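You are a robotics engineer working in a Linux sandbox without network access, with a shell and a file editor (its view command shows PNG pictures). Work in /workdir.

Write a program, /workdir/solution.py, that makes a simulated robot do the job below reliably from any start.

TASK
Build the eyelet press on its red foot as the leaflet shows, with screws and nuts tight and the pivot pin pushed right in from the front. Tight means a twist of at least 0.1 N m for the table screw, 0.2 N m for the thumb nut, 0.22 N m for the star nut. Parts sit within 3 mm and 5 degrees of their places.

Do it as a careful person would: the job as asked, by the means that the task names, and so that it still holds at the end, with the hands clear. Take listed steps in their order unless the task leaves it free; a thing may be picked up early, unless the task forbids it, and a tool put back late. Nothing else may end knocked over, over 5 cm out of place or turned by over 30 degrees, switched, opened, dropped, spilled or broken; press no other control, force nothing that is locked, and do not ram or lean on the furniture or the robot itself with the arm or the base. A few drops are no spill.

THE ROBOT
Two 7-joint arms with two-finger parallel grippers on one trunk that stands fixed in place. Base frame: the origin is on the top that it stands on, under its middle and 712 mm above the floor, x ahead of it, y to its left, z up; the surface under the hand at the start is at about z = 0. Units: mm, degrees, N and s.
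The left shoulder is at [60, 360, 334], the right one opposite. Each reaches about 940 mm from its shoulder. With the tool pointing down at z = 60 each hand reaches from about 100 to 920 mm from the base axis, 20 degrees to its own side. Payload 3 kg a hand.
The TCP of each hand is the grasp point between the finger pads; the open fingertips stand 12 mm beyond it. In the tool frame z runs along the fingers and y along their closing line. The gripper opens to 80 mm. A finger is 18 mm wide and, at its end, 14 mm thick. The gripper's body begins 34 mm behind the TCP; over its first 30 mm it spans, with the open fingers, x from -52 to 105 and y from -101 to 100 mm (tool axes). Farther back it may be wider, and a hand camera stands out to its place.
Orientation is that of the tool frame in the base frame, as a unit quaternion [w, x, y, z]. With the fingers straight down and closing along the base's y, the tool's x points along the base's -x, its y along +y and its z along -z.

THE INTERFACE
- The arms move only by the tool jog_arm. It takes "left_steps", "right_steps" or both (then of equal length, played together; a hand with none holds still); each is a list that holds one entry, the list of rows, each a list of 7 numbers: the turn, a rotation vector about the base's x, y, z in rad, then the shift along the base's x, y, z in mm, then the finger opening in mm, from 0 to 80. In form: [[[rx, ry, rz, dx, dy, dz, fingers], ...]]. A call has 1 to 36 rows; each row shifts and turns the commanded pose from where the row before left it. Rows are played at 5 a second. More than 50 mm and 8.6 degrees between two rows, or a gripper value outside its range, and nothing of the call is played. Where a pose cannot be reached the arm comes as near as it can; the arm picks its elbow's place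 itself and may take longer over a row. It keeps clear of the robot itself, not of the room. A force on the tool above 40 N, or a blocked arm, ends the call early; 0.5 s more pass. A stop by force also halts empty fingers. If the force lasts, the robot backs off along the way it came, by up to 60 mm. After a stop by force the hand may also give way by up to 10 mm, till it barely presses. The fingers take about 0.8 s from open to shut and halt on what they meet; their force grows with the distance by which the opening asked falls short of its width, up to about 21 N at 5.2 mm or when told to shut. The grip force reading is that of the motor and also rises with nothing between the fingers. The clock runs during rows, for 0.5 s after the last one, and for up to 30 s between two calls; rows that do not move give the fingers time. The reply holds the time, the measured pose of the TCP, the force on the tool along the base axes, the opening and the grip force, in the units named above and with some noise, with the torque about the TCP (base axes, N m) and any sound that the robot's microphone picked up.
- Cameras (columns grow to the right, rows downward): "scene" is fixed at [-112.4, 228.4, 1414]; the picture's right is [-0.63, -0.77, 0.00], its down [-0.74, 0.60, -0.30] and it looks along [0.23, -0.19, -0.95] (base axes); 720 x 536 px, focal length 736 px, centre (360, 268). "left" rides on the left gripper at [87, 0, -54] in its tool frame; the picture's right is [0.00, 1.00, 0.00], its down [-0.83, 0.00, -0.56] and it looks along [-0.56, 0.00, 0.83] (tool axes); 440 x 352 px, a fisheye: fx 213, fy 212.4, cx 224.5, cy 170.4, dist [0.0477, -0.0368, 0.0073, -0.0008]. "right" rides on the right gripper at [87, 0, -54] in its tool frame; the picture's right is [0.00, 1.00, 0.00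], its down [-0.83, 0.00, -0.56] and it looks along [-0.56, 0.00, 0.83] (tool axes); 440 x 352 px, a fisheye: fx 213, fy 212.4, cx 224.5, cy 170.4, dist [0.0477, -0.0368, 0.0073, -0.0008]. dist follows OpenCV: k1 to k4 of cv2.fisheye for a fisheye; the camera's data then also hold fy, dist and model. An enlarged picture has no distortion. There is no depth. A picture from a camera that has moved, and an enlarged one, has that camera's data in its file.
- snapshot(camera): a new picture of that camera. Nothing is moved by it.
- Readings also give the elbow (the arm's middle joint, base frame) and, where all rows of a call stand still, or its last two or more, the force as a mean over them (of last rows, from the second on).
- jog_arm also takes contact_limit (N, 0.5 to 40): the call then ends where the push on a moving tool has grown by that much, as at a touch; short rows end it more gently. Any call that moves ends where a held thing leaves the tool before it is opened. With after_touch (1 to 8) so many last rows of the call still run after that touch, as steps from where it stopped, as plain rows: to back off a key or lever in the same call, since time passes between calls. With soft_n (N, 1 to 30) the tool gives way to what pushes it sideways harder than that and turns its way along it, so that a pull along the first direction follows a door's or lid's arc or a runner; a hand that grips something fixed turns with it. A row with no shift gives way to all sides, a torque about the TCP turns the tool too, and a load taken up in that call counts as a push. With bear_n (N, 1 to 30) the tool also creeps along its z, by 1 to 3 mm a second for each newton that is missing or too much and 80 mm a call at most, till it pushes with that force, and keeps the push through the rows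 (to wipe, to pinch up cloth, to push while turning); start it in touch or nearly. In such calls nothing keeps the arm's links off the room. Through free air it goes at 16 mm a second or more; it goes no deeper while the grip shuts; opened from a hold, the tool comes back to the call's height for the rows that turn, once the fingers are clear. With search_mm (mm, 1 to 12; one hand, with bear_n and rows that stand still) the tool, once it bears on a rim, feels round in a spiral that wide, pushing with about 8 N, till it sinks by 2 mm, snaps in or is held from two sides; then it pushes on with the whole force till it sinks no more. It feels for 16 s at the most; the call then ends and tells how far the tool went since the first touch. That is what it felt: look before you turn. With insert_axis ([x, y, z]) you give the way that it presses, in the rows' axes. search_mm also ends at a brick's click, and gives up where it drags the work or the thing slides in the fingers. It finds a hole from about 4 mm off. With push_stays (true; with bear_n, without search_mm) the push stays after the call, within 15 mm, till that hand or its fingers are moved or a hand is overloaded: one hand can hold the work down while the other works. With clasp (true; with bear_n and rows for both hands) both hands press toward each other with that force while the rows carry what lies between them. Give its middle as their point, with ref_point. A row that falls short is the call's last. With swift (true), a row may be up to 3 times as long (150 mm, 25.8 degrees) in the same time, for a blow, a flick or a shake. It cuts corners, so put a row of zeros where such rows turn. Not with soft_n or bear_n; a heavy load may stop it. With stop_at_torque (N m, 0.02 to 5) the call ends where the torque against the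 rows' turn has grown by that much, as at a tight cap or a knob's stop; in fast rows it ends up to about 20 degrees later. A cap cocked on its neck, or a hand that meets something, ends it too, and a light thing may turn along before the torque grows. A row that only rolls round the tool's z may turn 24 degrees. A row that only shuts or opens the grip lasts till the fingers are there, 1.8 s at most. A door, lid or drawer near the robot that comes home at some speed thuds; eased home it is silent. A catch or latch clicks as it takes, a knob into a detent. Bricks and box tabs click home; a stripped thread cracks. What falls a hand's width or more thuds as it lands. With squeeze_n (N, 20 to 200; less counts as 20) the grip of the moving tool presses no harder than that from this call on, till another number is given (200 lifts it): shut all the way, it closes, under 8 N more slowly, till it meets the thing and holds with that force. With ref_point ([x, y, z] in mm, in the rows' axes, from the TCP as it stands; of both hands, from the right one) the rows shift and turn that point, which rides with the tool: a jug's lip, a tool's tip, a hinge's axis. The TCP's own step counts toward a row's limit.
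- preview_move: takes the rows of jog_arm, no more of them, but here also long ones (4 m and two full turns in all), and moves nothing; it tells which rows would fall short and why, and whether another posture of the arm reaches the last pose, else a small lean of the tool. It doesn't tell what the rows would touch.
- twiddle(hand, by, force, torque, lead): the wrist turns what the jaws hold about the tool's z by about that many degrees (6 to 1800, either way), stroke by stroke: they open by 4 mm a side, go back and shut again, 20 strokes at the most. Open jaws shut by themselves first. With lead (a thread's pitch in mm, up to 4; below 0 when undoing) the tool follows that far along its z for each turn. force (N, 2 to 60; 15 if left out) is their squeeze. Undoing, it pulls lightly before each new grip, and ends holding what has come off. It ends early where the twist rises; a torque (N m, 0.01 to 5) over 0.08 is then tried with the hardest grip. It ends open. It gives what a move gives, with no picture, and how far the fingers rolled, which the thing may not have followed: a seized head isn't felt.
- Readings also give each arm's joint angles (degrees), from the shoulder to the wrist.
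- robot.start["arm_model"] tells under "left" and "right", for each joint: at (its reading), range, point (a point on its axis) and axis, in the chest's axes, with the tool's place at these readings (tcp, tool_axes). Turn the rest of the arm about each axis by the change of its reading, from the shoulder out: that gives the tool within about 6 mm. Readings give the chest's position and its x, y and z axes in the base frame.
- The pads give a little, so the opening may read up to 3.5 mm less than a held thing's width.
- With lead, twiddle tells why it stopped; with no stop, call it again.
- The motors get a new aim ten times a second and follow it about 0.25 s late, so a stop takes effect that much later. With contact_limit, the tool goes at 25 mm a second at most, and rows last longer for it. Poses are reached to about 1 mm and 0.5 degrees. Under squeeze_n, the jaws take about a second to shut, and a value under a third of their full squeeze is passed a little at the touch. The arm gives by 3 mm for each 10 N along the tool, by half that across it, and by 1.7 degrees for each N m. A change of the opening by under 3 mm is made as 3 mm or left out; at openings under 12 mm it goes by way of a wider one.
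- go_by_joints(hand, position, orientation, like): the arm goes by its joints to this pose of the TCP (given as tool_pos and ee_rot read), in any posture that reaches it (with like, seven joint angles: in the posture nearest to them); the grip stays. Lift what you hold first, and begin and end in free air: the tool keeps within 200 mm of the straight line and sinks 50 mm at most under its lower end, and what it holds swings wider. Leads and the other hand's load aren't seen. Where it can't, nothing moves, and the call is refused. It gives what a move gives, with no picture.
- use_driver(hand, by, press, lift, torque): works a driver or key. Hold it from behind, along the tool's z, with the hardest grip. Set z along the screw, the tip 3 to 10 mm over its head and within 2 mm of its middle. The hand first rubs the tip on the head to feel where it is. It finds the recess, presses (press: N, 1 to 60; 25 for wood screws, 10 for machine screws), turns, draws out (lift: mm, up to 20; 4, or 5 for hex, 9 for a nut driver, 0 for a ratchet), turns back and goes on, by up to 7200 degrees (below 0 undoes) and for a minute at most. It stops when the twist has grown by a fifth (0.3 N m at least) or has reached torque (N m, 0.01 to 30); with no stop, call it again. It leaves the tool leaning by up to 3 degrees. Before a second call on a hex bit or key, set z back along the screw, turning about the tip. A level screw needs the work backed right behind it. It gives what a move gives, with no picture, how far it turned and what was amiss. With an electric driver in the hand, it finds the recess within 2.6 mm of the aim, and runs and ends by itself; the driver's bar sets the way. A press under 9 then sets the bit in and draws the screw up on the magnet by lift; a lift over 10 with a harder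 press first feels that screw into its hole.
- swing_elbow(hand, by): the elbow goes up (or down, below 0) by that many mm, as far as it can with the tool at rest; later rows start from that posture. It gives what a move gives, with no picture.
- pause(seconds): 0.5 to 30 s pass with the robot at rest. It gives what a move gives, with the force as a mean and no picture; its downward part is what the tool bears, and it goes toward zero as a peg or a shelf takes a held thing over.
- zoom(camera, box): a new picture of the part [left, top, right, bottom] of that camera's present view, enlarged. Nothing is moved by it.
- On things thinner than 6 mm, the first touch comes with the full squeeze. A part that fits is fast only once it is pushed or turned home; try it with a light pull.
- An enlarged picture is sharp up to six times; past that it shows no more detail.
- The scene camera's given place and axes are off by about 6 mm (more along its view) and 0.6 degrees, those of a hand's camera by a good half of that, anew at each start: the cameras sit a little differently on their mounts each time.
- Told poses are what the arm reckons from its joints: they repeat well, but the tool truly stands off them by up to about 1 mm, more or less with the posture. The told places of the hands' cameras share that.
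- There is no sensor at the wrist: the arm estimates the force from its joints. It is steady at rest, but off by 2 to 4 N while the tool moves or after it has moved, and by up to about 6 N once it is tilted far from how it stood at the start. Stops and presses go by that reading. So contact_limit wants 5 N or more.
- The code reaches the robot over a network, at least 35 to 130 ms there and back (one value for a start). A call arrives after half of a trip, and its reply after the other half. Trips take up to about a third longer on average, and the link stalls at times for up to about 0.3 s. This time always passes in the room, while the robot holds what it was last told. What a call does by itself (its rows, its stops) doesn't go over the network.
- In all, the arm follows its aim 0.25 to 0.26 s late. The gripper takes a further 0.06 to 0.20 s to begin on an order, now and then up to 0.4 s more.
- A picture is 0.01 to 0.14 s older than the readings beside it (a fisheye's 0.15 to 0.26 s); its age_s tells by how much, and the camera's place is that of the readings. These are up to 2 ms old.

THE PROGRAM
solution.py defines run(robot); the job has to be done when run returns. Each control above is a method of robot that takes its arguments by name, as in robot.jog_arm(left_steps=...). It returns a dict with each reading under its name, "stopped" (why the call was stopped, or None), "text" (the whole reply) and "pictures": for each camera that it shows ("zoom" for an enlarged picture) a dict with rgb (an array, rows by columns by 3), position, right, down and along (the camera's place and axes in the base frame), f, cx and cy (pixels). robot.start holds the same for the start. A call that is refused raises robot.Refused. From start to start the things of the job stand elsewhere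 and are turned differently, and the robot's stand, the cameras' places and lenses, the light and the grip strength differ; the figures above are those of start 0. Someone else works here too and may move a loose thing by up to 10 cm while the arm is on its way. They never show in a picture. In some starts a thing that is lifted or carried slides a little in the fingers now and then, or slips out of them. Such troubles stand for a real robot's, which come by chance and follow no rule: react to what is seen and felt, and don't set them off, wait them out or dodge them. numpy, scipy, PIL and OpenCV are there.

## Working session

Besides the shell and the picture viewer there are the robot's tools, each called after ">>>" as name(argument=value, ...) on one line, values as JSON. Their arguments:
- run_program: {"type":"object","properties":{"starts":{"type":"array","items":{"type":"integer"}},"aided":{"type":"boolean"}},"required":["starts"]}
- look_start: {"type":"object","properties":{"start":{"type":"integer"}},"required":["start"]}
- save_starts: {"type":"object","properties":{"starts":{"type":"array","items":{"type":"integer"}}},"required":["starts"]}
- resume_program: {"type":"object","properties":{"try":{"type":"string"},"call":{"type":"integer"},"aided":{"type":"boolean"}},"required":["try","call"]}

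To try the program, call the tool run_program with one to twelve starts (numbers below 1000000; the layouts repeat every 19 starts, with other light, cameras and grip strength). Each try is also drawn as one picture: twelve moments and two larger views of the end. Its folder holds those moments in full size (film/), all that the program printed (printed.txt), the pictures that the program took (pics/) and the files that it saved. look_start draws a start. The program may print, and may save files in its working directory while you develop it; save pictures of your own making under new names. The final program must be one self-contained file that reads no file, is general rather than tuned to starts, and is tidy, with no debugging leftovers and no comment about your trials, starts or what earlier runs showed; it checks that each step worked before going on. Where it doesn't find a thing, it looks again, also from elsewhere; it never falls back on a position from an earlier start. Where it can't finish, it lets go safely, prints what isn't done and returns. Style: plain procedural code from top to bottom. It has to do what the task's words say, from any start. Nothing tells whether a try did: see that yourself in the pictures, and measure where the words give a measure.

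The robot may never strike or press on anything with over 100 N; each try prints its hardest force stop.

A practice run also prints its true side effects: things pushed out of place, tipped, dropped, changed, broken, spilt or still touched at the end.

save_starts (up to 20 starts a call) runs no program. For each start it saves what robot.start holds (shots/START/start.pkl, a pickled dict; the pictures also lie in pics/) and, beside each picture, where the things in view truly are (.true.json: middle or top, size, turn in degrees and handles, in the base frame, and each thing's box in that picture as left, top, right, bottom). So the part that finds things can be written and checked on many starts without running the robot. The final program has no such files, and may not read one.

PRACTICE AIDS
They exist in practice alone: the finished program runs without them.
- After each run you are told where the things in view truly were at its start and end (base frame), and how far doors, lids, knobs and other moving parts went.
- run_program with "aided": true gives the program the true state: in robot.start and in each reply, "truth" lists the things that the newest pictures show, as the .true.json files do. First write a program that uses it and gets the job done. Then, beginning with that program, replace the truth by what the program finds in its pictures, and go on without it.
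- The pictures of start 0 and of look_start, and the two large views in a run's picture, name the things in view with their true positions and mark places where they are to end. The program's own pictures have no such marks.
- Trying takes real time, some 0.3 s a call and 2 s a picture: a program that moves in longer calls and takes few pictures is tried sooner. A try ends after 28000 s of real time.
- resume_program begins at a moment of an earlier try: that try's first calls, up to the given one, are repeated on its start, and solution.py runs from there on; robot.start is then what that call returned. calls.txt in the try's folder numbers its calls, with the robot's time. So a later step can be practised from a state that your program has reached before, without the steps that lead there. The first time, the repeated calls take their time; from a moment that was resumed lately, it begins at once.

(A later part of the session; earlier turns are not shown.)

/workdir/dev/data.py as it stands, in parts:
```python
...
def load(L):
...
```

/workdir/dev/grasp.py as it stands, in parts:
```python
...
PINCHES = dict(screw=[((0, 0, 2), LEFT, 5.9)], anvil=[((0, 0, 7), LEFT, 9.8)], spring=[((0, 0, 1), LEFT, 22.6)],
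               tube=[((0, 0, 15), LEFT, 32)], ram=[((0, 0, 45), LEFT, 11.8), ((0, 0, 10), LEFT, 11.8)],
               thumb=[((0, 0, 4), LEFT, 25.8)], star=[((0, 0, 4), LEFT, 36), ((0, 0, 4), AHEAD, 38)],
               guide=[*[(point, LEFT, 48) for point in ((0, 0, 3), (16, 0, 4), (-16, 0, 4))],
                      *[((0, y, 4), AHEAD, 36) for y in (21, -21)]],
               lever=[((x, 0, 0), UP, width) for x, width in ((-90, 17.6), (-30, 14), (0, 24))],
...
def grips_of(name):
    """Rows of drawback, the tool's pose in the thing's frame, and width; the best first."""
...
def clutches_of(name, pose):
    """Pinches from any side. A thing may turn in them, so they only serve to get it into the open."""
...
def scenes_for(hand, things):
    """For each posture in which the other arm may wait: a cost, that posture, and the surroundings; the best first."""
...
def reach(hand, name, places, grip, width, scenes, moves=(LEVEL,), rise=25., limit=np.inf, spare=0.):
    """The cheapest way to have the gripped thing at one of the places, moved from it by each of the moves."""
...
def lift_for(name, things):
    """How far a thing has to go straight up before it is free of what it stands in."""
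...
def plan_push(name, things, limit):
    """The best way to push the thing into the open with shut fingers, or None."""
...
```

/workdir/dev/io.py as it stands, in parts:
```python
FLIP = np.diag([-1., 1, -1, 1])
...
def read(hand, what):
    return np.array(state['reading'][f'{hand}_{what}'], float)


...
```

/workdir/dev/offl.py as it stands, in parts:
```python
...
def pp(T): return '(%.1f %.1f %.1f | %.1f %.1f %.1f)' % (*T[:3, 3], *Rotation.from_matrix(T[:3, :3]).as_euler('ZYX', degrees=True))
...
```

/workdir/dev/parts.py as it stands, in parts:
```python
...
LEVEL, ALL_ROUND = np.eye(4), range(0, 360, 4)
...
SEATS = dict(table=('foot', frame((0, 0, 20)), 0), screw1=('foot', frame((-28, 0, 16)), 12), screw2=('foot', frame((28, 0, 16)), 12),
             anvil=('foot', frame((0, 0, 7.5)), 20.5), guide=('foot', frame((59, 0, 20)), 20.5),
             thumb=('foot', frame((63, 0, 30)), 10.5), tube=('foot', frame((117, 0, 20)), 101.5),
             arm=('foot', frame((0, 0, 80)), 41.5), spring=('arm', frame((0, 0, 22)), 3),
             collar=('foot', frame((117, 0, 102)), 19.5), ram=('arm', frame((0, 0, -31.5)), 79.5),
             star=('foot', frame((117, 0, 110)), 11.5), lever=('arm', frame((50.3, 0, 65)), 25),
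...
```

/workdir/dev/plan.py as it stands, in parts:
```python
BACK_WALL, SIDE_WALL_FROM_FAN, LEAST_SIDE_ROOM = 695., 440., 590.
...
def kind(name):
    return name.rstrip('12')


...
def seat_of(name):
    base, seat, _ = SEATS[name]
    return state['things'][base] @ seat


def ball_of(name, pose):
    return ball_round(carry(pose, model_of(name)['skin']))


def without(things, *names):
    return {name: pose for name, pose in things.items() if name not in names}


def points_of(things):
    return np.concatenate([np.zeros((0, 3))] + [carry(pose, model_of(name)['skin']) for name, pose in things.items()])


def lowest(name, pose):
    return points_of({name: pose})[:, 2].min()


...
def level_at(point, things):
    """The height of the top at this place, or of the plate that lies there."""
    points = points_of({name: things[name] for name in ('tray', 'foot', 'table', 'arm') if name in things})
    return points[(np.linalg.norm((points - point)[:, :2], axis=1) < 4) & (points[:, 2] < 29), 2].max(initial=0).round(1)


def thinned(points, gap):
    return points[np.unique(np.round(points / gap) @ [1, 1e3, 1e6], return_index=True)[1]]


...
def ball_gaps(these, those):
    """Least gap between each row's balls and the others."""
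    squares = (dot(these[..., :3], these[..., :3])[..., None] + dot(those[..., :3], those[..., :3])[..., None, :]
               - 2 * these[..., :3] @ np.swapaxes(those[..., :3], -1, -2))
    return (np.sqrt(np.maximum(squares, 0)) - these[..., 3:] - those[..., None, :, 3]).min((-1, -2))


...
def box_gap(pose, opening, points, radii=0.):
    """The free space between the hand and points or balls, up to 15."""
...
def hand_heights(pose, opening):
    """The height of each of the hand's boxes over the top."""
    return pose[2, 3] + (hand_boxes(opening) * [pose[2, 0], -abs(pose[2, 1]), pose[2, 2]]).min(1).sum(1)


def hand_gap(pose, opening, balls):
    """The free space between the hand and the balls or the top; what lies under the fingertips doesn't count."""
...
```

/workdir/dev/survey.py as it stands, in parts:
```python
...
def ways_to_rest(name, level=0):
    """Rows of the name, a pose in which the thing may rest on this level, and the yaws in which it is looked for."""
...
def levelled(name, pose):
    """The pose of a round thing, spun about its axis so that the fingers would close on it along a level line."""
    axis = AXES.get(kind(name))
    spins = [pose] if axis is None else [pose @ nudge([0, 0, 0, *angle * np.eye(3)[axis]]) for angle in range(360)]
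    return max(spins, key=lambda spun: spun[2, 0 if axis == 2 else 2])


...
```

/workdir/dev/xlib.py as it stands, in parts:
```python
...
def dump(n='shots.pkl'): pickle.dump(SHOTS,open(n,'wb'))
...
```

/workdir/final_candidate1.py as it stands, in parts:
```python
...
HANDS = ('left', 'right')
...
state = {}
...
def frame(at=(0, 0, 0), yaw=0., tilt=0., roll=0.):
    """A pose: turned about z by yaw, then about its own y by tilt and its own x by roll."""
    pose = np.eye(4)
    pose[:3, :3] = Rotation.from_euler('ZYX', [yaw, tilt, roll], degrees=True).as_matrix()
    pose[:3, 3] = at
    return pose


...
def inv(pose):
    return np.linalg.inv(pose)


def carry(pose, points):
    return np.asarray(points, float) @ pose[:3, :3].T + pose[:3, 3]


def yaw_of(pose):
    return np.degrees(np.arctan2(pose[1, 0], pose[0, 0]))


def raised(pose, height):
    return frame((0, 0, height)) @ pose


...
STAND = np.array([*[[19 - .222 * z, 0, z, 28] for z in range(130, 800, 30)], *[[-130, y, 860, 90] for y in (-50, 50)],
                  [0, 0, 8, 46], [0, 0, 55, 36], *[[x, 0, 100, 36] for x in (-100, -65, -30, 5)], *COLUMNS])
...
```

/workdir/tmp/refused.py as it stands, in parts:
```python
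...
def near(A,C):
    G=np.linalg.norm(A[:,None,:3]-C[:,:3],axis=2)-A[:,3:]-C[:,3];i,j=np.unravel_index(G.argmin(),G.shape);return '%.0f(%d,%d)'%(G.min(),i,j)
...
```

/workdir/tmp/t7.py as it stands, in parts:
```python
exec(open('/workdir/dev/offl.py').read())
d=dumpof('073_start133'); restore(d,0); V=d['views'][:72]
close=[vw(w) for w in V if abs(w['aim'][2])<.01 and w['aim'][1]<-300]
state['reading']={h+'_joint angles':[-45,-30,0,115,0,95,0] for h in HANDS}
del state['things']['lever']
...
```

```bash
cd /workdir && nproc; python - <<'E'
import json,glob,pickle,numpy as np
LAY=pickle.load(open('tmp/layouts.pkl','rb'))
for s in range(19):
    fs=glob.glob(f'shots/{s}/**/*.true.json',recursive=True)
    out={}
    for f in fs:
        d=json.load(open(f))
        items=d if isinstance(d,list) else d.get('things',d)
        for t in items:
            n=t.get('name')
            if 'plug' in n or 'vanes' in n: out[n[9:]]=[v for k,v in t.items() if k not in('name','size','box')][:1]
    L=LAY.get(s) if isinstance(LAY,dict) else LAY[s]
    print(s,out, L and (np.round(L['fan'][:2,3]), np.round(L['leaflet'][:2,3]), round(np.degrees(np.arctan2(L['leaflet'][1,0],L['leaflet'][0,0])))))
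E
cat dev/mod.py | sed -n 1,89p
```

```text
2
0 {'plug': [[685.0, 130.0, 160.0]], 'vanes': [[414.0, 344.0, 265.0]]} (array([445., 348.]), array([ 481., -142.]), -4)
1 {'vanes': [[414.0, 444.0, 265.0]]} (array([450., 440.]), array([451., -12.]), -2)
2 {'plug': [[685.0, 180.0, 160.0]]} (array([452., 396.]), array([ 445., -108.]), 1)
3 {'vanes': [[414.0, 394.0, 265.0]], 'plug': [[685.0, 180.0, 160.0]]} (array([453., 394.]), array([ 481., -130.]), -2)
4 {'vanes': [[414.0, 443.0, 265.0]]} (array([450., 443.]), array([483., -46.]), 2)
5 {'plug': [[685.0, 130.0, 160.0]], 'vanes': [[414.0, 344.0, 265.0]]} (array([444., 348.]), array([ 481., -117.]), -4)
6 {'plug': [[685.0, 130.0, 160.0]]} (array([444., 349.]), array([ 490., -121.]), -3)
7 {'plug': [[685.0, 130.0, 160.0]], 'vanes': [[414.0, 344.0, 265.0]]} (array([448., 337.]), array([ 491., -138.]), -1)
8 {'plug': [[685.0, 130.0, 160.0]]} (array([451., 343.]), array([ 471., -174.]), -2)
9 {'vanes': [[414.0, 394.0, 265.0]], 'plug': [[685.0, 180.0, 160.0]]} (array([451., 397.]), array([ 483., -153.]), -3)
10 {'vanes': [[414.0, 443.0, 265.0]], 'plug': [[685.0, 230.0, 160.0]]} (array([448., 440.]), array([489., -68.]), 3)
11 {'vanes': [[414.0, 443.0, 265.0]]} (array([452., 443.]), array([474., -21.]), 1)
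12 {'plug': [[685.0, 130.0, 160.0]], 'vanes': [[414.0, 344.0, 265.0]]} (array([452., 345.]), array([ 493., -169.]), -2)
13 {'vanes': [[414.0, 343.0, 265.0]], 'plug': [[685.0, 130.0, 160.0]]} (array([452., 348.]), array([ 478., -153.]), 3)
14 {'plug': [[685.0, 230.0, 160.0]], 'vanes': [[414.0, 443.0, 265.0]]} (array([452., 442.]), array([487., -72.]), 2)
15 {'vanes': [[414.0, 344.0, 265.0]], 'plug': [[685.0, 130.0, 160.0]]} (array([449., 342.]), array([ 485., -168.]), 2)
16 {'vanes': [[414.0, 544.0, 265.0]]} (array([451., 548.]), array([484.,   2.]), 5)
17 {'plug': [[685.0, -70.0, 160.0]], 'vanes': [[414.0, 143.0, 265.0]]} (array([445., 150.]), array([ 482., -336.]), 1)
18 {'plug': [[685.0, 130.0, 160.0]], 'vanes': [[414.0, 343.0, 265.0]]} (array([447., 347.]), array([ 489., -165.]), -2)
def disc(width, x=0., y=0., sides=36):
    a = np.arange(sides) * 2 * np.pi / sides
    return np.c_[x + width / 2 * np.cos(a), y + width / 2 * np.sin(a)]


def oblong(length, width, x=0., y=0., corner=0., steps=5):
    outline = []
    for k, (sx, sy) in enumerate([(1, 1), (-1, 1), (-1, -1), (1, -1)]):
        for a in (k + np.linspace(0, 1, steps if corner else 1)) * np.pi / 2:
            outline.append([x + sx * (length / 2 - corner) + corner * np.cos(a),
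                            y + sy * (width / 2 - corner) + corner * np.sin(a)])
    return np.array(outline)


def prism(outline, low, high, use='tbs', at=np.eye(4), weight=1., taper=1.):
    """A piece of a model. Its edges in use: t(op), b(ottom), s(ides); h marks a hole's rim or a line."""
    ring = np.asarray(outline, float)
    return dict(lower=np.c_[ring, np.full(len(ring), low)], upper=np.c_[ring * taper, np.full(len(ring), high)],
                use=use, at=at, weight=weight)


def hole(outline, height, at=np.eye(4), weight=2.):
    return prism(outline, height, height, 'th', at, weight)


def lathed(at, *steps):
    """The pieces of a round thing, from its (place along the axis, width, edges in use up to there)."""
    return [prism(disc(a[1]), a[0], b[0], b[2], at, taper=b[1] / a[1]) for a, b in zip(steps, steps[1:])]


def between(a, b, gap):
    """Points from a to b, ends included, no farther apart than the gap."""
    return np.linspace(a, b, 1 + int(np.ceil(np.linalg.norm(b - a, axis=-1).max() / gap)))


def edges_of(piece):
    """Rows of point, direction, the two faces' normals, whether only an outline shows, and length."""
    lower, upper, use = piece['lower'], piece['upper'], piece['use']
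    side = np.roll(lower, -1, 0) - lower
    up = np.array([0, 0, 1.])
    out = unit(np.cross(side, upper - lower))
    gap = np.clip(np.linalg.norm(side, axis=1).sum() / 70, .8, 6)
    rows = []
    for i in range(len(lower)):
        following = (i + 1) % len(lower)
        for mark, a, b, one, two in (('t', upper[i], upper[following], up, up if 'h' in use else out[i]),
                                     ('b', lower[i], lower[following], -up, out[i]),
                                     ('s', lower[i], upper[i], out[i - 1], out[i])):
            length = np.linalg.norm(b - a)
            count = int(np.clip(length / gap, 1, 20 if mark == 's' else 60))
            for s in (np.arange(count) + .5) / count if mark in use else ():
                rows.append([*(a + s * (b - a)), *unit(b - a), *one, *two, mark == 's' and one @ two > .8, length / count])
    return np.array(rows).reshape(-1, 14)


def skin_of(piece, gap):
    """Points all over a piece's surface."""
    lower, upper = piece['lower'], piece['upper']
    both = np.stack([lower, upper], 1)
    rims = np.concatenate([between(a, b, gap)[:-1] for a, b in zip(both, np.roll(both, -1, 0))])
    stations = [lower.mean(0), rims[:, 0], rims[:, 1], upper.mean(0)]
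    points = np.concatenate([between(a, b, gap).reshape(-1, 3) for a, b in zip(stations, stations[1:])])
    points = np.r_[rims[:, 1], rims[:, 0], points]
    return carry(piece['at'], points[np.unique(np.round(points / (.7 * gap)), axis=0, return_index=True)[1]])


def ball_round(points):
    middle = (points.min(0) + points.max(0)) / 2
    return np.r_[middle, np.linalg.norm(points - middle, axis=1).max()]


def build(*pieces, gap=3.):
    """A model: its edges, the planes that bound each solid piece, and its skin. The first piece gives its colour."""
    rows, planes, skin = [], [], []
    for piece in pieces:
        edges, at = edges_of(piece), piece['at']
        rows.append(np.c_[carry(at, edges[:, :3]), (edges[:, 3:12].reshape(-1, 3) @ at[:3, :3].T).reshape(-1, 9),
                          edges[:, 12], edges[:, 13] * piece['weight']])
        if 'h' not in piece['use']:
            normals = np.r_[disc(2, sides=16) @ np.eye(2, 3), [[0, 0, 1], [0, 0, -1]]]
            low, high = ((piece[end] @ normals.T).max(0) for end in ('lower', 'upper'))
            reach = np.r_[np.minimum(low, high)[:16] - .3, high[16] - .2, low[17] - .2]
            reach[:16] -= .007 * (reach[0] + reach[8]) * (len(piece['lower']) > 30)
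            planes.append(np.c_[normals, -reach] @ inv(at))
            skin.append(skin_of(piece, gap))
    rows = np.concatenate(rows)
    return dict(points=rows[:, :3], along=rows[:, 3:6], face1=rows[:, 6:9], face2=rows[:, 9:12], smooth=rows[:, 12] > 0,
                weight=rows[:, 13], planes=np.array(planes), skin=np.concatenate(skin),
                patch=skin[0][::1 + len(skin[0]) // 150], balls=np.array([ball_round(part) for part in skin]))
```

```bash
cd /workdir && cp -r dev dev_old16 && for f in runs/0[67]*/log.txt; do n=$(grep -c "TROUBLE.*no way to take" $f); if [ $n -gt 0 ]; then echo $f $n $(grep -c "MARK straighten lever" $f); fi; done; cat tmp/ed.py; cat mk.sh; cat > tmp/mc.py <<'E'
exec(open('/workdir/dev/offl.py').read())
LAY=pickle.load(open('tmp/layouts.pkl','rb'))
rng=np.random.default_rng(int(sys.argv[1]))
def setup(L,name):
    state.update(things=dict(LAY[L]),held={},width={},homes={},trail={name:[LAY[L][name]]},placed=[],reading={h+'_joint angles':[-45,-30,0,115,0,95,0] for h in HANDS},failed=[],doubted=[])
    T=state['things']
    for n in list(SEATS)[:list(SEATS).index(name)]: T[n]=seat_of(n); state['placed'].append(n)
    return T
def sample(L,name):
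    T=setup(L,name); home=T.pop(name); pts=points_of(T)
    while True:
        p=home[:3,3]+(seat_of(name)-home)[:3,3]*rng.choice([0,1,rng.random()])+rng.normal(size=3)*35
        lev=level_at(p,T); rows=ways_to_rest(name,lev); pose=rows[1][1] if len(rows)>1 and rng.random()<.6 else rows[rng.integers(len(rows))][1]
        pose=frame((p[0],p[1],0),rng.uniform(0,360))@pose
        tree=cKDTree(pts[pts[:,2]>lev+1]); skin=thinned(points_of({name:pose}),2)
        def gap(s): return min(tree.query(s)[0].min(),ball_gaps(np.c_[s,0*s[:,0]],STAND)+3,BACK_WALL+1.5-s[:,0].max())
        if gap(skin)<1.8 or (pts[np.linalg.norm((pts-p)[:,:2],axis=1)<4,2]>lev+1).any(): continue
        a=rng.uniform(0,6.3); w=np.array([np.cos(a),np.sin(a),0]); d=0; far=rng.exponential(70)
        while d<far and gap(skin+(d+1)*w)>1.8 and level_at(p+(d+1)*w,T)==lev: d+=max(1,min(gap(skin+d*w)-3,8))
        T[name]=levelled(name,frame(d*w)@pose); return T
out=[]
for i in range(int(sys.argv[2])):
    L=int(rng.integers(19)); name=str(rng.choice(['screw1','screw2','screw2','anvil','thumb','spring','collar','ram','star','pin','guide','tube']))
    T=sample(L,name); out.append((L,name,T[name]))
pickle.dump(out,open(f'tmp/mc{sys.argv[1]}.pkl','wb'))
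E
time python tmp/mc.py 1 240
```

```text
runs/065_start115/log.txt 7 0
runs/065_start117/log.txt 8 0
runs/065_start119/log.txt 1 0
runs/072_start126/log.txt 1 0
runs/073_start133/log.txt 4 0
runs/073_start134/log.txt 9 0
runs/075_start147/log.txt 8 0
runs/075_start152/log.txt 4 0
def sub(f,a,b,n=1):
    f='/workdir/dev/'+f+'.py'
    s=open(f).read(); assert s.count(a)>=1,(f,a); open(f,'w').write(s.replace(a,b) if n==0 else s.replace(a,b,n))
def cut(f,a,b,new):
    p='/workdir/dev/'+f+'.py';s=open(p).read();i=s.index(a);j=s.index(b,i) if b else len(s);open(p,'w').write(s[:i]+new+s[j:])
#!/bin/bash
# usage: mk.sh extra...   (modules appended after the final ones)
cd /workdir/dev
out=/workdir/solution.py; : > $out
first=1
for m in head geo kin mod parts fit see body io plan find change survey grasp handle drive job "$@"; do
  [ -f $m.py ] || continue
  [ $first = 1 ] || printf '\n\n' >> $out
  first=0; cat $m.py >> $out
done
[ $# = 0 ] && sed -i -E '/^ +(log|mark)\(/d' $out
python -c "exec(open('$out').read(),{'open':lambda *a:None})" && wc -l $out
real	0m10.314s
user	0m10.322s
sys	0m0.140s
```

```bash
cd /workdir && cat > tmp/mc2.py <<'E'
exec(open('/workdir/dev/offl.py').read())
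src=open('tmp/mc.py').read(); LAY=pickle.load(open('tmp/layouts.pkl','rb')); exec(src[src.index('def setup'):src.index('def sample')])
cases=pickle.load(open('tmp/mc1.pkl','rb'))
ids=eval(sys.argv[1])
def feas(name,T,rows,scenes,limit=85):
    for (dr,g,w),hand in product(rows,HANDS):
        r=reach(hand,name,[(0,T[name])],g,w,scenes[hand],rise=lift_for(name,T),limit=limit-dr)
        if r: return dr+r['cost']
for i in ids:
    L,name,pose=cases[i]; T=setup(L,name); T[name]=pose; t=time.time()
    scenes={h:scenes_for(h,without(T,name)) for h in HANDS}
    a=feas(name,T,sorted(clutches_of(name,pose),key=first)+grips_of(name),scenes)
    if not a:
        own=cKDTree(points_of({name:pose})); near={o:round(own.query(points_of({o:p}))[0].min()) for o,p in without(T,name).items()}
        p=plan_push(name,T,100) if len(sys.argv)>2 else None
        print(i,L,name,pp(pose),{k:v for k,v in near.items() if v<25},'tray',carry(inv(T['tray']),ball_of(name,pose)[:3]).round(),'foot',carry(inv(T['foot']),ball_of(name,pose)[:3]).round(),'push',p and round(p['cost']),'%.0fs'%(time.time()-t),flush=True)
E
export OMP_NUM_THREADS=1 OPENBLAS_NUM_THREADS=1; (timeout 280 python tmp/mc2.py 'range(0,240,2)' > tmp/m0.txt &  timeout 280 python tmp/mc2.py 'range(1,240,2)' > tmp/m1.txt; wait); sort -n tmp/m0.txt tmp/m1.txt
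```

```text
2 7 screw2 (363.7 -158.9 21.8 | 44.5 -81.5 0.0) {'foot': 1} tray [-168.    7.   25.] foot [133.  21.  25.] push None 3s
8 6 ram (231.7 -43.8 5.9 | -68.8 -86.3 0.0) {'driver': 2} tray [-304. -190.   11.] foot [ -34. -121.   11.] push None 3s
14 6 star (347.6 -207.5 17.2 | -144.2 0.0 90.0) {'foot': 2, 'tray': 13, 'tube': 16} tray [-127.  -35.   17.] foot [163.   8.  17.] push None 7s
19 1 screw1 (441.2 -151.6 22.0 | -134.3 -0.0 -180.0) {'tray': 19, 'leaflet': 1} tray [-93.  98.  11.] foot [217. 107.  11.] push None 4s
36 4 screw2 (472.3 -206.3 2.8 | 146.1 -81.5 0.0) {'leaflet': 0} tray [ 18. 147.   6.] foot [279. 147.   6.] push None 3s
50 10 screw1 (482.0 99.7 2.8 | -54.9 -81.5 0.0) {'leaflet': 1} tray [-333.   90.    6.] foot [-45. 140.   6.] push None 5s
61 18 ram (372.6 -274.6 5.9 | -176.0 -86.3 0.0) {'tray': 2, 'leaflet': 24} tray [-110.   63.   11.] foot [235.  81.  11.] push None 3s
63 14 screw1 (421.1 -127.3 22.0 | 81.3 0.0 180.0) {'tray': 2} tray [-107.   55.   11.] foot [192.  87.  11.] push None 4s
66 15 star (289.5 -121.1 17.2 | -87.3 0.0 90.0) {'foot': 2, 'guide': 21} tray [-209.  -63.   17.] foot [ 86. -53.  17.] push None 9s
68 17 screw1 (435.4 -516.1 2.8 | 96.7 -81.5 0.0) {'tray': 2, 'screw2': 22} tray [-31.  81.   6.] foot [292. 104.   6.] push None 3s
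70 0 thumb (475.1 -167.3 5.9 | -80.9 -51.5 0.0) {'leaflet': 2} tray [-164.  136.   13.] foot [124. 139.  13.] push None 4s
76 2 screw1 (279.1 -95.0 2.8 | -97.5 -81.5 0.0) {'foot': 6} tray [-213.  -62.    6.] foot [ 99. -53.   6.] push None 5s
79 15 tube (163.2 318.3 16.0 | 72.1 90.0 0.0) {} tray [-683. -146.   16.] foot [-382. -161.   16.] push None 2s
83 17 pin (389.1 -358.3 12.0 | -32.6 0.0 90.0) {'foot': 4} tray [-201.   37.   24.] foot [123.  55.  24.] push None 7s
88 11 collar (176.5 392.6 0.0 | 31.7 0.0 0.0) {} tray [-585. -275.    4.] foot [-328. -158.    4.] push None 3s
89 13 collar (362.4 -38.9 28.0 | 7.1 0.0 0.0) {'foot': 8, 'table': 0, 'anvil': 2, 'guide': 21, 'screw1': 21, 'screw2': 15} tray [-285.   49.   32.] foot [ 4. 28. 32.] push None 6s
97 16 star (368.5 73.0 37.2 | 25.6 0.0 90.0) {'foot': 1, 'guide': 18, 'tube': 3} tray [-214.   30.   37.] foot [101.  38.  37.] push None 7s
100 7 screw1 (435.4 -228.9 2.8 | -34.6 -81.5 0.0) {'tray': 2} tray [-108.   73.    6.] foot [187.  92.   6.] push None 4s
116 2 star (272.6 -30.2 0.0 | -132.4 0.0 0.0) {'foot': 2, 'table': 20, 'guide': 20} tray [-267.  -71.    8.] foot [ 45. -62.   8.] push None 11s
119 11 screw2 (447.7 -253.8 1.8 | -60.9 -55.0 -0.0) {'tray': 3} tray [ 5. 84.  9.] foot [309. 108.   9.] push None 4s
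120 11 screw1 (300.5 47.7 21.8 | 33.7 -81.5 0.0) {'foot': 1, 'table': 6} tray [-254. -109.   25.] foot [ 24. -44.  25.] push None 4s
126 2 collar (304.6 -8.8 28.0 | -159.2 0.0 0.0) {'foot': 8, 'table': 0, 'anvil': 13, 'guide': 2, 'thumb': 21, 'screw2': 9} tray [-288.  -39.   32.] foot [ 24. -30.  32.] push None 6s
136 2 star (112.7 -260.6 17.2 | -54.9 0.0 90.0) {} tray [ -29. -238.   17.] foot [ 282. -230.   17.] push None 3s
137 16 ram (437.6 99.3 5.9 | -55.6 -86.3 0.0) {'foot': 3, 'table': 18} tray [-285.   71.   11.] foot [27. 76. 11.] push None 5s
147 10 collar (156.3 333.8 0.0 | 95.1 0.0 0.0) {} tray [-520. -252.    4.] foot [-269. -178.    4.] push None 3s
150 11 anvil (550.5 -172.9 4.8 | 32.5 -76.0 0.0) {} tray [-71. 168.  11.] foot [247. 202.  11.] push None 3s
152 14 anvil (286.3 -69.9 4.8 | -66.9 -76.0 -0.0) {'foot': 2} tray [-167.  -94.   11.] foot [120. -56.  11.] push None 4s
159 14 screw1 (490.9 -105.0 2.8 | -32.6 -81.5 0.0) {'leaflet': 1} tray [-141.  112.    6.] foot [162. 147.   6.] push None 4s
168 9 thumb (162.9 -268.5 5.9 | 24.0 -51.5 0.0) {'star': 12} tray [ -19. -194.   13.] foot [ 286. -179.   13.] push None 3s
169 4 thumb (308.1 -33.8 24.9 | -74.5 -51.5 0.0) {'foot': 0, 'guide': 2} tray [-172.  -27.   32.] foot [ 91. -29.  32.] push None 4s
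171 16 screw2 (483.1 -182.3 2.8 | -148.1 -81.5 0.0) {'leaflet': 1} tray [ 32. 136.   6.] foot [339. 158.   6.] push None 3s
174 11 screw2 (474.0 14.8 0.0 | -22.7 0.0 0.0) {'leaflet': 2} tray [-257.   76.   11.] foot [ 50. 139.  11.] push None 4s
180 13 screw2 (367.6 -81.1 21.8 | 62.3 -81.5 0.0) {'foot': 0, 'table': 8} tray [-233.   40.   25.] foot [56. 27. 25.] push None 4s
182 7 screw2 (440.6 -253.8 2.8 | 87.1 -81.5 0.0) {'tray': 2} tray [-63.  82.   6.] foot [230. 106.   6.] push None 4s
183 17 screw2 (452.7 -574.3 2.8 | 45.6 -81.5 0.0) {'tray': 3} tray [25. 86.  6.] foot [348. 110.   6.] push None 2s
209 16 pin (388.2 48.7 12.0 | -7.6 0.0 90.0) {'foot': 2} tray [-198.   44.   24.] foot [115.  53.  24.] push None 8s
221 12 tube (38.6 250.5 0.0 | -161.2 0.0 0.0) {} tray [-596. -304.   30.] foot [-285. -296.   30.] push None 2s
239 4 tube (130.7 319.1 16.0 | -43.6 90.0 0.0) {} tray [-499. -176.   16.] foot [-234. -182.   16.] push None 2s
<sys>:0: UserWarning: Gimbal lock detected. Setting third angle to zero since it is not possible to uniquely determine all angles.
```

```bash
cd /workdir && export OMP_NUM_THREADS=1 OPENBLAS_NUM_THREADS=1; ids=$(sort -n tmp/m0.txt tmp/m1.txt | cut -d' ' -f1 | tr '\n' ','); echo "[$ids]" > tmp/ids.txt; (timeout 400 python tmp/mc2.py "[$ids][::2]" p > tmp/p0.txt 2>/dev/null &  timeout 400 python tmp/mc2.py "[$ids][1::2]" p > tmp/p1.txt 2>/dev/null; wait); sort -n tmp/p0.txt tmp/p1.txt | sed -E 's/\(.*\) //' ; cat dev/kin.py | sed -n 40,87p; cat dev/geo.py
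```

```text
2 7 screw2 {'foot': 1} tray [-168.    7.   25.] foot [133.  21.  25.] push None 8s
8 6 ram {'driver': 2} tray [-304. -190.   11.] foot [ -34. -121.   11.] push -1 22s
14 6 star {'foot': 2, 'tray': 13, 'tube': 16} tray [-127.  -35.   17.] foot [163.   8.  17.] push None 33s
19 1 screw1 {'tray': 19, 'leaflet': 1} tray [-93.  98.  11.] foot [217. 107.  11.] push None 11s
36 4 screw2 {'leaflet': 0} tray [ 18. 147.   6.] foot [279. 147.   6.] push None 18s
50 10 screw1 {'leaflet': 1} tray [-333.   90.    6.] foot [-45. 140.   6.] push None 19s
61 18 ram {'tray': 2, 'leaflet': 24} tray [-110.   63.   11.] foot [235.  81.  11.] push None 11s
63 14 screw1 {'tray': 2} tray [-107.   55.   11.] foot [192.  87.  11.] push None 13s
66 15 star {'foot': 2, 'guide': 21} tray [-209.  -63.   17.] foot [ 86. -53.  17.] push None 33s
68 17 screw1 {'tray': 2, 'screw2': 22} tray [-31.  81.   6.] foot [292. 104.   6.] push None 8s
70 0 thumb {'leaflet': 2} tray [-164.  136.   13.] foot [124. 139.  13.] push None 13s
76 2 screw1 {'foot': 6} tray [-213.  -62.    6.] foot [ 99. -53.   6.] push None 19s
79 15 tube {} tray [-683. -146.   16.] foot [-382. -161.   16.] push None 3s
83 17 pin {'foot': 4} tray [-201.   37.   24.] foot [123.  55.  24.] push None 29s
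88 11 collar {} tray [-585. -275.    4.] foot [-328. -158.    4.] push None 3s
89 13 collar {'foot': 8, 'table': 0, 'anvil': 2, 'guide': 21, 'screw1': 21, 'screw2': 15} tray [-285.   49.   32.] foot [ 4. 28. 32.] push None 22s
97 16 star {'foot': 1, 'guide': 18, 'tube': 3} tray [-214.   30.   37.] foot [101.  38.  37.] push None 23s
100 7 screw1 {'tray': 2} tray [-108.   73.    6.] foot [187.  92.   6.] push None 13s
116 2 star {'foot': 2, 'table': 20, 'guide': 20} tray [-267.  -71.    8.] foot [ 45. -62.   8.] push 57 34s
119 11 screw2 {'tray': 3} tray [ 5. 84.  9.] foot [309. 108.   9.] push None 10s
120 11 screw1 {'foot': 1, 'table': 6} tray [-254. -109.   25.] foot [ 24. -44.  25.] push 24 12s
126 2 collar {'foot': 8, 'table': 0, 'anvil': 13, 'guide': 2, 'thumb': 21, 'screw2': 9} tray [-288.  -39.   32.] foot [ 24. -30.  32.] push None 18s
136 2 star {} tray [ -29. -238.   17.] foot [ 282. -230.   17.] push None 3s
137 16 ram {'foot': 3, 'table': 18} tray [-285.   71.   11.] foot [27. 76. 11.] push None 23s
147 10 collar {} tray [-520. -252.    4.] foot [-269. -178.    4.] push None 3s
150 11 anvil {} tray [-71. 168.  11.] foot [247. 202.  11.] push None 5s
152 14 anvil {'foot': 2} tray [-167.  -94.   11.] foot [120. -56.  11.] push None 18s
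159 14 screw1 {'leaflet': 1} tray [-141.  112.    6.] foot [162. 147.   6.] push None 18s
168 9 thumb {'star': 12} tray [ -19. -194.   13.] foot [ 286. -179.   13.] push None 14s
169 4 thumb {'foot': 0, 'guide': 2} tray [-172.  -27.   32.] foot [ 91. -29.  32.] push None 14s
171 16 screw2 {'leaflet': 1} tray [ 32. 136.   6.] foot [339. 158.   6.] push None 19s
174 11 screw2 {'leaflet': 2} tray [-257.   76.   11.] foot [ 50. 139.  11.] push None 14s
180 13 screw2 {'foot': 0, 'table': 8} tray [-233.   40.   25.] foot [56. 27. 25.] push None 11s
182 7 screw2 {'tray': 2} tray [-63.  82.   6.] foot [230. 106.   6.] push None 12s
183 17 screw2 {'tray': 3} tray [25. 86.  6.] foot [348. 110.   6.] push None 8s
209 16 pin {'foot': 2} tray [-198.   44.   24.] foot [115.  53.  24.] push None 39s
221 12 tube {} tray [-596. -304.   30.] foot [-285. -296.   30.] push None 3s
239 4 tube {} tray [-499. -176.   16.] foot [-234. -182.   16.] push 60 10s
    knuckle = wrist - WRIST * back
    poses = np.tile(np.eye(4), (len(z), 1, 1))
    poses[:, :3] = np.stack([x, np.cross(z, x), z, knuckle + HAND * z], -1)
    return poses, dict(top=top, elbow=elbow, root=root, wrist=wrist, knuckle=knuckle,
                       axis2=axis2, axis4=axis4, axis6=axis6, upper=upper, fore=fore)


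def inverse(hand, pose, last=np.arange(-207., 119, 4)):
    """All elbow-up postures that reach the pose, one or two for each angle of the last joint."""
    z = np.tile(pose[:3, 2], (len(last), 1))
    back = spin(np.tile(pose[:3, 0], (len(last), 1)), z, -np.radians(last) * MIRROR[hand][6])
    axis6 = np.cross(z, back)
    reach = pose[:3, 3] - HAND * z + WRIST * back - SHOULDER[hand]
    d = np.linalg.norm(reach, axis=1)
    n = reach / d[:, None]
    a, b = np.hypot(UPPER, CRANK), np.hypot(FORE, CRANK)
    found = []
    with np.errstate(invalid='ignore', divide='ignore'):
        alpha = np.arccos((a * a + d * d - b * b) / (2 * a * d)) + np.arctan2(CRANK, UPPER)
        beta = np.arccos((b * b + d * d - a * a) / (2 * b * d)) + np.arctan2(CRANK, FORE)
        across = axis6 - n * dot(n, axis6)[:, None]
        swivel = np.arccos(dot(n, axis6) / np.tan(beta) / np.linalg.norm(across, axis=1))
        for side in (1, -1):
            out = spin(unit(across), n, side * swivel)
            upper = n * np.cos(alpha)[:, None] + out * np.sin(alpha)[:, None]
            fore = n * np.cos(beta)[:, None] - out * np.sin(beta)[:, None]
            axis4 = np.cross(out, n)
            for flip in (1, -1):
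                q1 = np.arctan2(flip * upper[:, 1], flip * upper[:, 0])
                axis2 = np.stack([-np.sin(q1), np.cos(q1), 0 * q1], -1)
                q6 = (angle_about(axis6, fore, z) + 1.) % (2 * np.pi) - 1.
                q = np.stack([q1, flip * np.arccos(upper[:, 2]), angle_about(upper, axis2, axis4), alpha + beta,
                              angle_about(fore, axis4, axis6), q6, q1], -1)
                q = np.degrees(q) * MIRROR[hand]
                q[:, 6] = last
                found.append(q[(joint_room(q) > 0) & (out[:, 2] > 0)])
    return np.concatenate(found)


def folding(hand, poses):
    """How much nearer the wrist would come to the shoulder than the elbow allows, if the arm stays in one plane."""
    z = poses[:, :3, 2]
    knuckle = poses[:, :3, 3] - HAND * z - SHOULDER[hand]
    return FOLDED - np.hypot(dot(knuckle, z), np.linalg.norm(np.cross(knuckle, z), axis=1) - WRIST).min()


def joint_room(q):
    return np.minimum(q - JOINT_RANGE[:, 0], JOINT_RANGE[:, 1] - q).min(-1)
AHEAD, LEFT, UP = np.eye(3)


def frame(at=(0, 0, 0), yaw=0., tilt=0., roll=0.):
    """A pose: turned about z by yaw, then about its own y by tilt and its own x by roll."""
    pose = np.eye(4)
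    pose[:3, :3] = Rotation.from_euler('ZYX', [yaw, tilt, roll], degrees=True).as_matrix()
    pose[:3, 3] = at
    return pose


def nudge(step):
    """The pose that shifts by step[:3] (mm) and turns by the rotation vector step[3:] (degrees)."""
    pose = np.eye(4)
    pose[:3, :3] = cv2.Rodrigues(np.radians(np.array(step[3:], float)))[0]
    pose[:3, 3] = step[:3]
    return pose


def inv(pose):
    return np.linalg.inv(pose)


def carry(pose, points):
    return np.asarray(points, float) @ pose[:3, :3].T + pose[:3, 3]


def yaw_of(pose):
    return np.degrees(np.arctan2(pose[1, 0], pose[0, 0]))


def raised(pose, height):
    return frame((0, 0, height)) @ pose


def difference(pose, target):
    """The turn (rad) and shift from one pose to another, as in a row."""
    return np.r_[Rotation.from_matrix(target[:3, :3] @ pose[:3, :3].T).as_rotvec(), target[:3, 3] - pose[:3, 3]]


def alike(pose, other, distance, angle):
    change = difference(pose, other)
    return np.linalg.norm(change[3:]) < distance and np.degrees(np.linalg.norm(change[:3])) < angle


def first(row):
    return row[0]
```

```bash
cd /workdir && cat > tmp/mc3.py <<'E'
exec(open('/workdir/dev/offl.py').read())
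src=open('tmp/mc.py').read(); LAY=pickle.load(open('tmp/layouts.pkl','rb')); exec(src[src.index('def setup'):src.index('def sample')])
cases=pickle.load(open('tmp/mc1.pkl','rb'))
def gen(name,T):
    pose=T[name]; skin=thinned(points_of({name:pose}),2.5); middle=ball_of(name,pose)[:3]; floor=max(0,lowest(name,pose))
    pts=points_of(without(T,name)); pts=thinned(pts[(np.linalg.norm(pts-middle,axis=1)<200)&(pts[:,2]>floor+.5)],3); solids=np.r_[np.c_[pts,0*pts[:,0]],STAND]
    cores=[carry(pose,ball_of(name,LEVEL)[:3])]+[carry(pose,p) for p,_,_ in PINCHES.get(kind(name),())][:2]
    if kind(name)=='screw': cores.append(carry(pose,(0,0,19.5)))
    for yaw,tilt,roll in product(range(0,360,15),(0,15,-15,30,-30,45,-45,55),(0,15,-15,24,-24)):
        R=frame(yaw=yaw+yaw_of(pose),roll=roll)@frame(tilt=tilt)@FLIP
        for (ci,core),x,z in product(enumerate(cores),(0,6.5,-6.5),(9,)):
            g=frame(core)@R@frame((x,0,-z))
            for _ in range(2):
                loc=carry(inv(g),skin); ys=loc[(np.abs(loc[:,0])<12)&(loc[:,2]<13.5),1]
                if not len(ys): break
                w=np.ptp(ys); g=g@frame((0,(ys.max()+ys.min())/2,0)); g=raised(g,max(0,floor+1.2-hand_heights(g,w+6)[0]))
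            c=carry(inv(g),core)
            if not len(ys) or w>72 or c[2]>11.7 or abs(c[0])>8.5: continue
            gap=hand_gap(g,w+6,solids)
            if gap>2 and box_gap(g,w+6,skin)>1.5: yield dict(g=g,w=w,tilt=tilt,roll=roll,x=x,ci=ci,gap=gap,wide=hand_gap(g,w+12,solids)>2,up=min(hand_gap(raised(g,h),w+6,solids) for h in (10,25))>2)
for i in eval(sys.argv[1]):
    L,name,pose=cases[i]; T=setup(L,name); T[name]=pose; t=time.time()
    rows=list(gen(name,T)); t1=time.time()-t
    scenes={h:scenes_for(h,without(T,name)) for h in HANDS}; ok=[]
    rows.sort(key=lambda r:abs(r['roll'])*3+abs(r['tilt'])/10-r['gap'])
    for r in [r for r in rows if r['up']][:200]:
        for hand in HANDS:
            p=len(ok)<4 and reach(hand,name,[(0,pose)],inv(pose)@r['g'],r['w']-6,scenes[hand],rise=25,limit=85)
            if p: ok.append('t%d r%d x%.0f c%d %s %.0f'%(r['tilt'],r['roll'],r['x'],r['ci'],'W' if r['wide'] else 'n',p['cost']))
    print(i,L,name,'geo',len(rows),'up',sum(r['up'] for r in rows),'noroll',sum(r['up'] and not r['roll'] for r in rows),ok,'%.0f+%.0fs'%(t1,time.time()-t-t1),flush=True)
E
export OMP_NUM_THREADS=1 OPENBLAS_NUM_THREADS=1; ids=$(cat tmp/ids.txt); (timeout 400 python tmp/mc3.py "$ids[::2]" > tmp/q0.txt &  timeout 400 python tmp/mc3.py "$ids[1::2]" > tmp/q1.txt; wait); sort -n tmp/q0.txt tmp/q1.txt
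```

```text
2 7 screw2 geo 1 up 1 noroll 1 ['t45 r0 x6 c1 W 36', 't45 r0 x6 c1 W 37'] 1+0s
8 6 ram geo 63 up 61 noroll 61 ['t0 r0 x-6 c2 W 4', 't0 r0 x-6 c2 W 9', 't0 r0 x0 c2 W 5', 't0 r0 x0 c2 W 8'] 3+1s
14 6 star geo 89 up 85 noroll 17 ['t-30 r0 x0 c1 W 16', 't-30 r0 x0 c1 W 26', 't-30 r0 x0 c2 W 16', 't-30 r0 x0 c2 W 26'] 15+2s
19 1 screw1 geo 67 up 67 noroll 37 ['t-15 r0 x6 c1 W 5', 't-15 r0 x6 c1 W 15', 't30 r0 x-6 c1 W 7', 't30 r0 x-6 c1 W 6'] 4+1s
36 4 screw2 geo 2 up 2 noroll 2 ['t30 r0 x6 c1 W 14', 't30 r0 x6 c1 W 18', 't-15 r0 x-6 c1 W 10', 't-15 r0 x-6 c1 W 16'] 2+1s
50 10 screw1 geo 1 up 1 noroll 1 ['t-15 r0 x6 c2 W 14', 't-15 r0 x6 c2 W 8'] 2+0s
61 18 ram geo 6 up 6 noroll 6 ['t30 r0 x6 c1 W 3', 't30 r0 x6 c1 W 6', 't30 r0 x6 c0 W 3', 't30 r0 x6 c0 W 6'] 3+2s
63 14 screw1 geo 87 up 87 noroll 6 ['t15 r0 x6 c1 W 5', 't15 r0 x6 c1 W 15', 't-15 r0 x-6 c1 W 18', 't-15 r0 x-6 c1 W 10'] 5+1s
66 15 star geo 22 up 22 noroll 5 ['t-15 r0 x6 c0 W 9', 't-15 r0 x6 c0 W 43', 't-30 r0 x6 c0 W 16', 't-30 r0 x6 c0 W 70'] 17+2s
68 17 screw1 geo 0 up 0 noroll 0 [] 2+0s
70 0 thumb geo 9 up 9 noroll 9 ['t30 r0 x-6 c0 W 35', 't30 r0 x-6 c0 W 39', 't-15 r0 x6 c0 W 7', 't-15 r0 x6 c0 W 17'] 2+1s
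76 2 screw1 geo 7 up 7 noroll 7 ['t0 r0 x-6 c0 W 13', 't0 r0 x-6 c0 W 21', 't0 r0 x-6 c1 W 17', 't0 r0 x-6 c1 W 25'] 2+2s
79 15 tube geo 158 up 144 noroll 91 ['t-30 r0 x6 c0 W 58'] 1+2s
83 17 pin geo 183 up 179 noroll 47 ['t-30 r0 x0 c1 W 5', 't-30 r0 x0 c1 W 2', 't30 r0 x0 c1 W 2', 't-30 r0 x-6 c1 W 2'] 13+0s
88 11 collar geo 26 up 26 noroll 26 [] 0+0s
89 13 collar geo 6 up 3 noroll 3 [] 1+0s
97 16 star geo 82 up 77 noroll 34 ['t15 r0 x0 c0 W 10', 't15 r0 x0 c0 W 9', 't15 r0 x0 c1 W 12', 't15 r0 x0 c1 W 12'] 14+1s
100 7 screw1 geo 8 up 8 noroll 8 ['t0 r0 x-6 c1 W 8', 't0 r0 x-6 c1 W 10', 't0 r0 x-6 c1 W 11', 't0 r0 x-6 c1 W 13'] 2+0s
116 2 star geo 13 up 10 noroll 10 ['t-15 r0 x6 c0 W 9', 't-15 r0 x6 c0 W 18', 't-15 r0 x6 c0 W 15', 't-15 r0 x6 c0 W 16'] 4+2s
119 11 screw2 geo 8 up 7 noroll 4 ['t0 r0 x-6 c2 W 2', 't0 r0 x-6 c2 W 4', 't0 r0 x-6 c0 W 8', 't0 r0 x-6 c0 W 10'] 3+0s
120 11 screw1 geo 46 up 46 noroll 46 ['t0 r0 x-6 c2 W 3', 't0 r0 x-6 c2 W 1', 't0 r0 x6 c2 W 3', 't0 r0 x6 c2 W 1'] 2+0s
126 2 collar geo 2 up 1 noroll 1 [] 1+0s
136 2 star geo 415 up 391 noroll 127 [] 2+3s
137 16 ram geo 4 up 4 noroll 4 [] 4+0s
147 10 collar geo 2 up 2 noroll 2 [] 0+0s
150 11 anvil geo 3 up 0 noroll 0 [] 1+0s
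152 14 anvil geo 3 up 3 noroll 3 ['t-15 r0 x6 c0 W 6', 't-15 r0 x6 c0 W 29', 't-15 r0 x6 c0 W 13', 't-15 r0 x6 c0 W 21'] 2+2s
159 14 screw1 geo 8 up 8 noroll 8 ['t-15 r0 x6 c2 W 2', 't-15 r0 x6 c2 W 3', 't-15 r0 x6 c2 W 3', 't-15 r0 x6 c2 W 5'] 2+0s
168 9 thumb geo 63 up 63 noroll 37 ['t-30 r0 x0 c0 W 41', 't-30 r0 x0 c1 W 36', 't-30 r0 x6 c0 W 22', 't55 r0 x6 c0 W 37'] 1+4s
169 4 thumb geo 42 up 42 noroll 11 ['t15 r0 x-6 c0 W 8', 't15 r0 x-6 c0 W 12', 't15 r0 x0 c0 W 19', 't15 r0 x0 c0 W 15'] 2+1s
171 16 screw2 geo 1 up 1 noroll 1 ['t-15 r0 x-6 c1 W 13', 't-15 r0 x-6 c1 W 21'] 2+1s
174 11 screw2 geo 40 up 40 noroll 10 ['t-15 r0 x6 c2 W 7', 't-15 r0 x6 c2 W 8', 't-15 r0 x6 c2 W 7', 't-15 r0 x6 c2 W 6'] 4+0s
180 13 screw2 geo 0 up 0 noroll 0 [] 2+0s
182 7 screw2 geo 4 up 4 noroll 4 ['t0 r0 x-6 c1 W 8', 't0 r0 x-6 c1 W 11', 't0 r0 x-6 c0 n 12', 't0 r0 x-6 c0 n 15'] 2+0s
183 17 screw2 geo 23 up 23 noroll 23 ['t0 r0 x6 c1 W 9', 't0 r0 x-6 c1 W 4', 't0 r0 x6 c0 W 11', 't0 r0 x-6 c0 W 5'] 2+1s
209 16 pin geo 119 up 118 noroll 40 ['t-30 r0 x0 c1 W 1', 't-30 r0 x0 c1 W 1', 't45 r0 x6 c1 W 1', 't45 r0 x6 c1 W 1'] 14+0s
221 12 tube geo 150 up 142 noroll 40 ['t55 r-15 x-6 c0 W 47', 't55 r-15 x-6 c0 W 51', 't-30 r-24 x6 c0 W 57'] 2+5s
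239 4 tube geo 132 up 113 noroll 55 ['t55 r0 x0 c0 W 36', 't55 r0 x0 c0 W 42'] 1+3s
```

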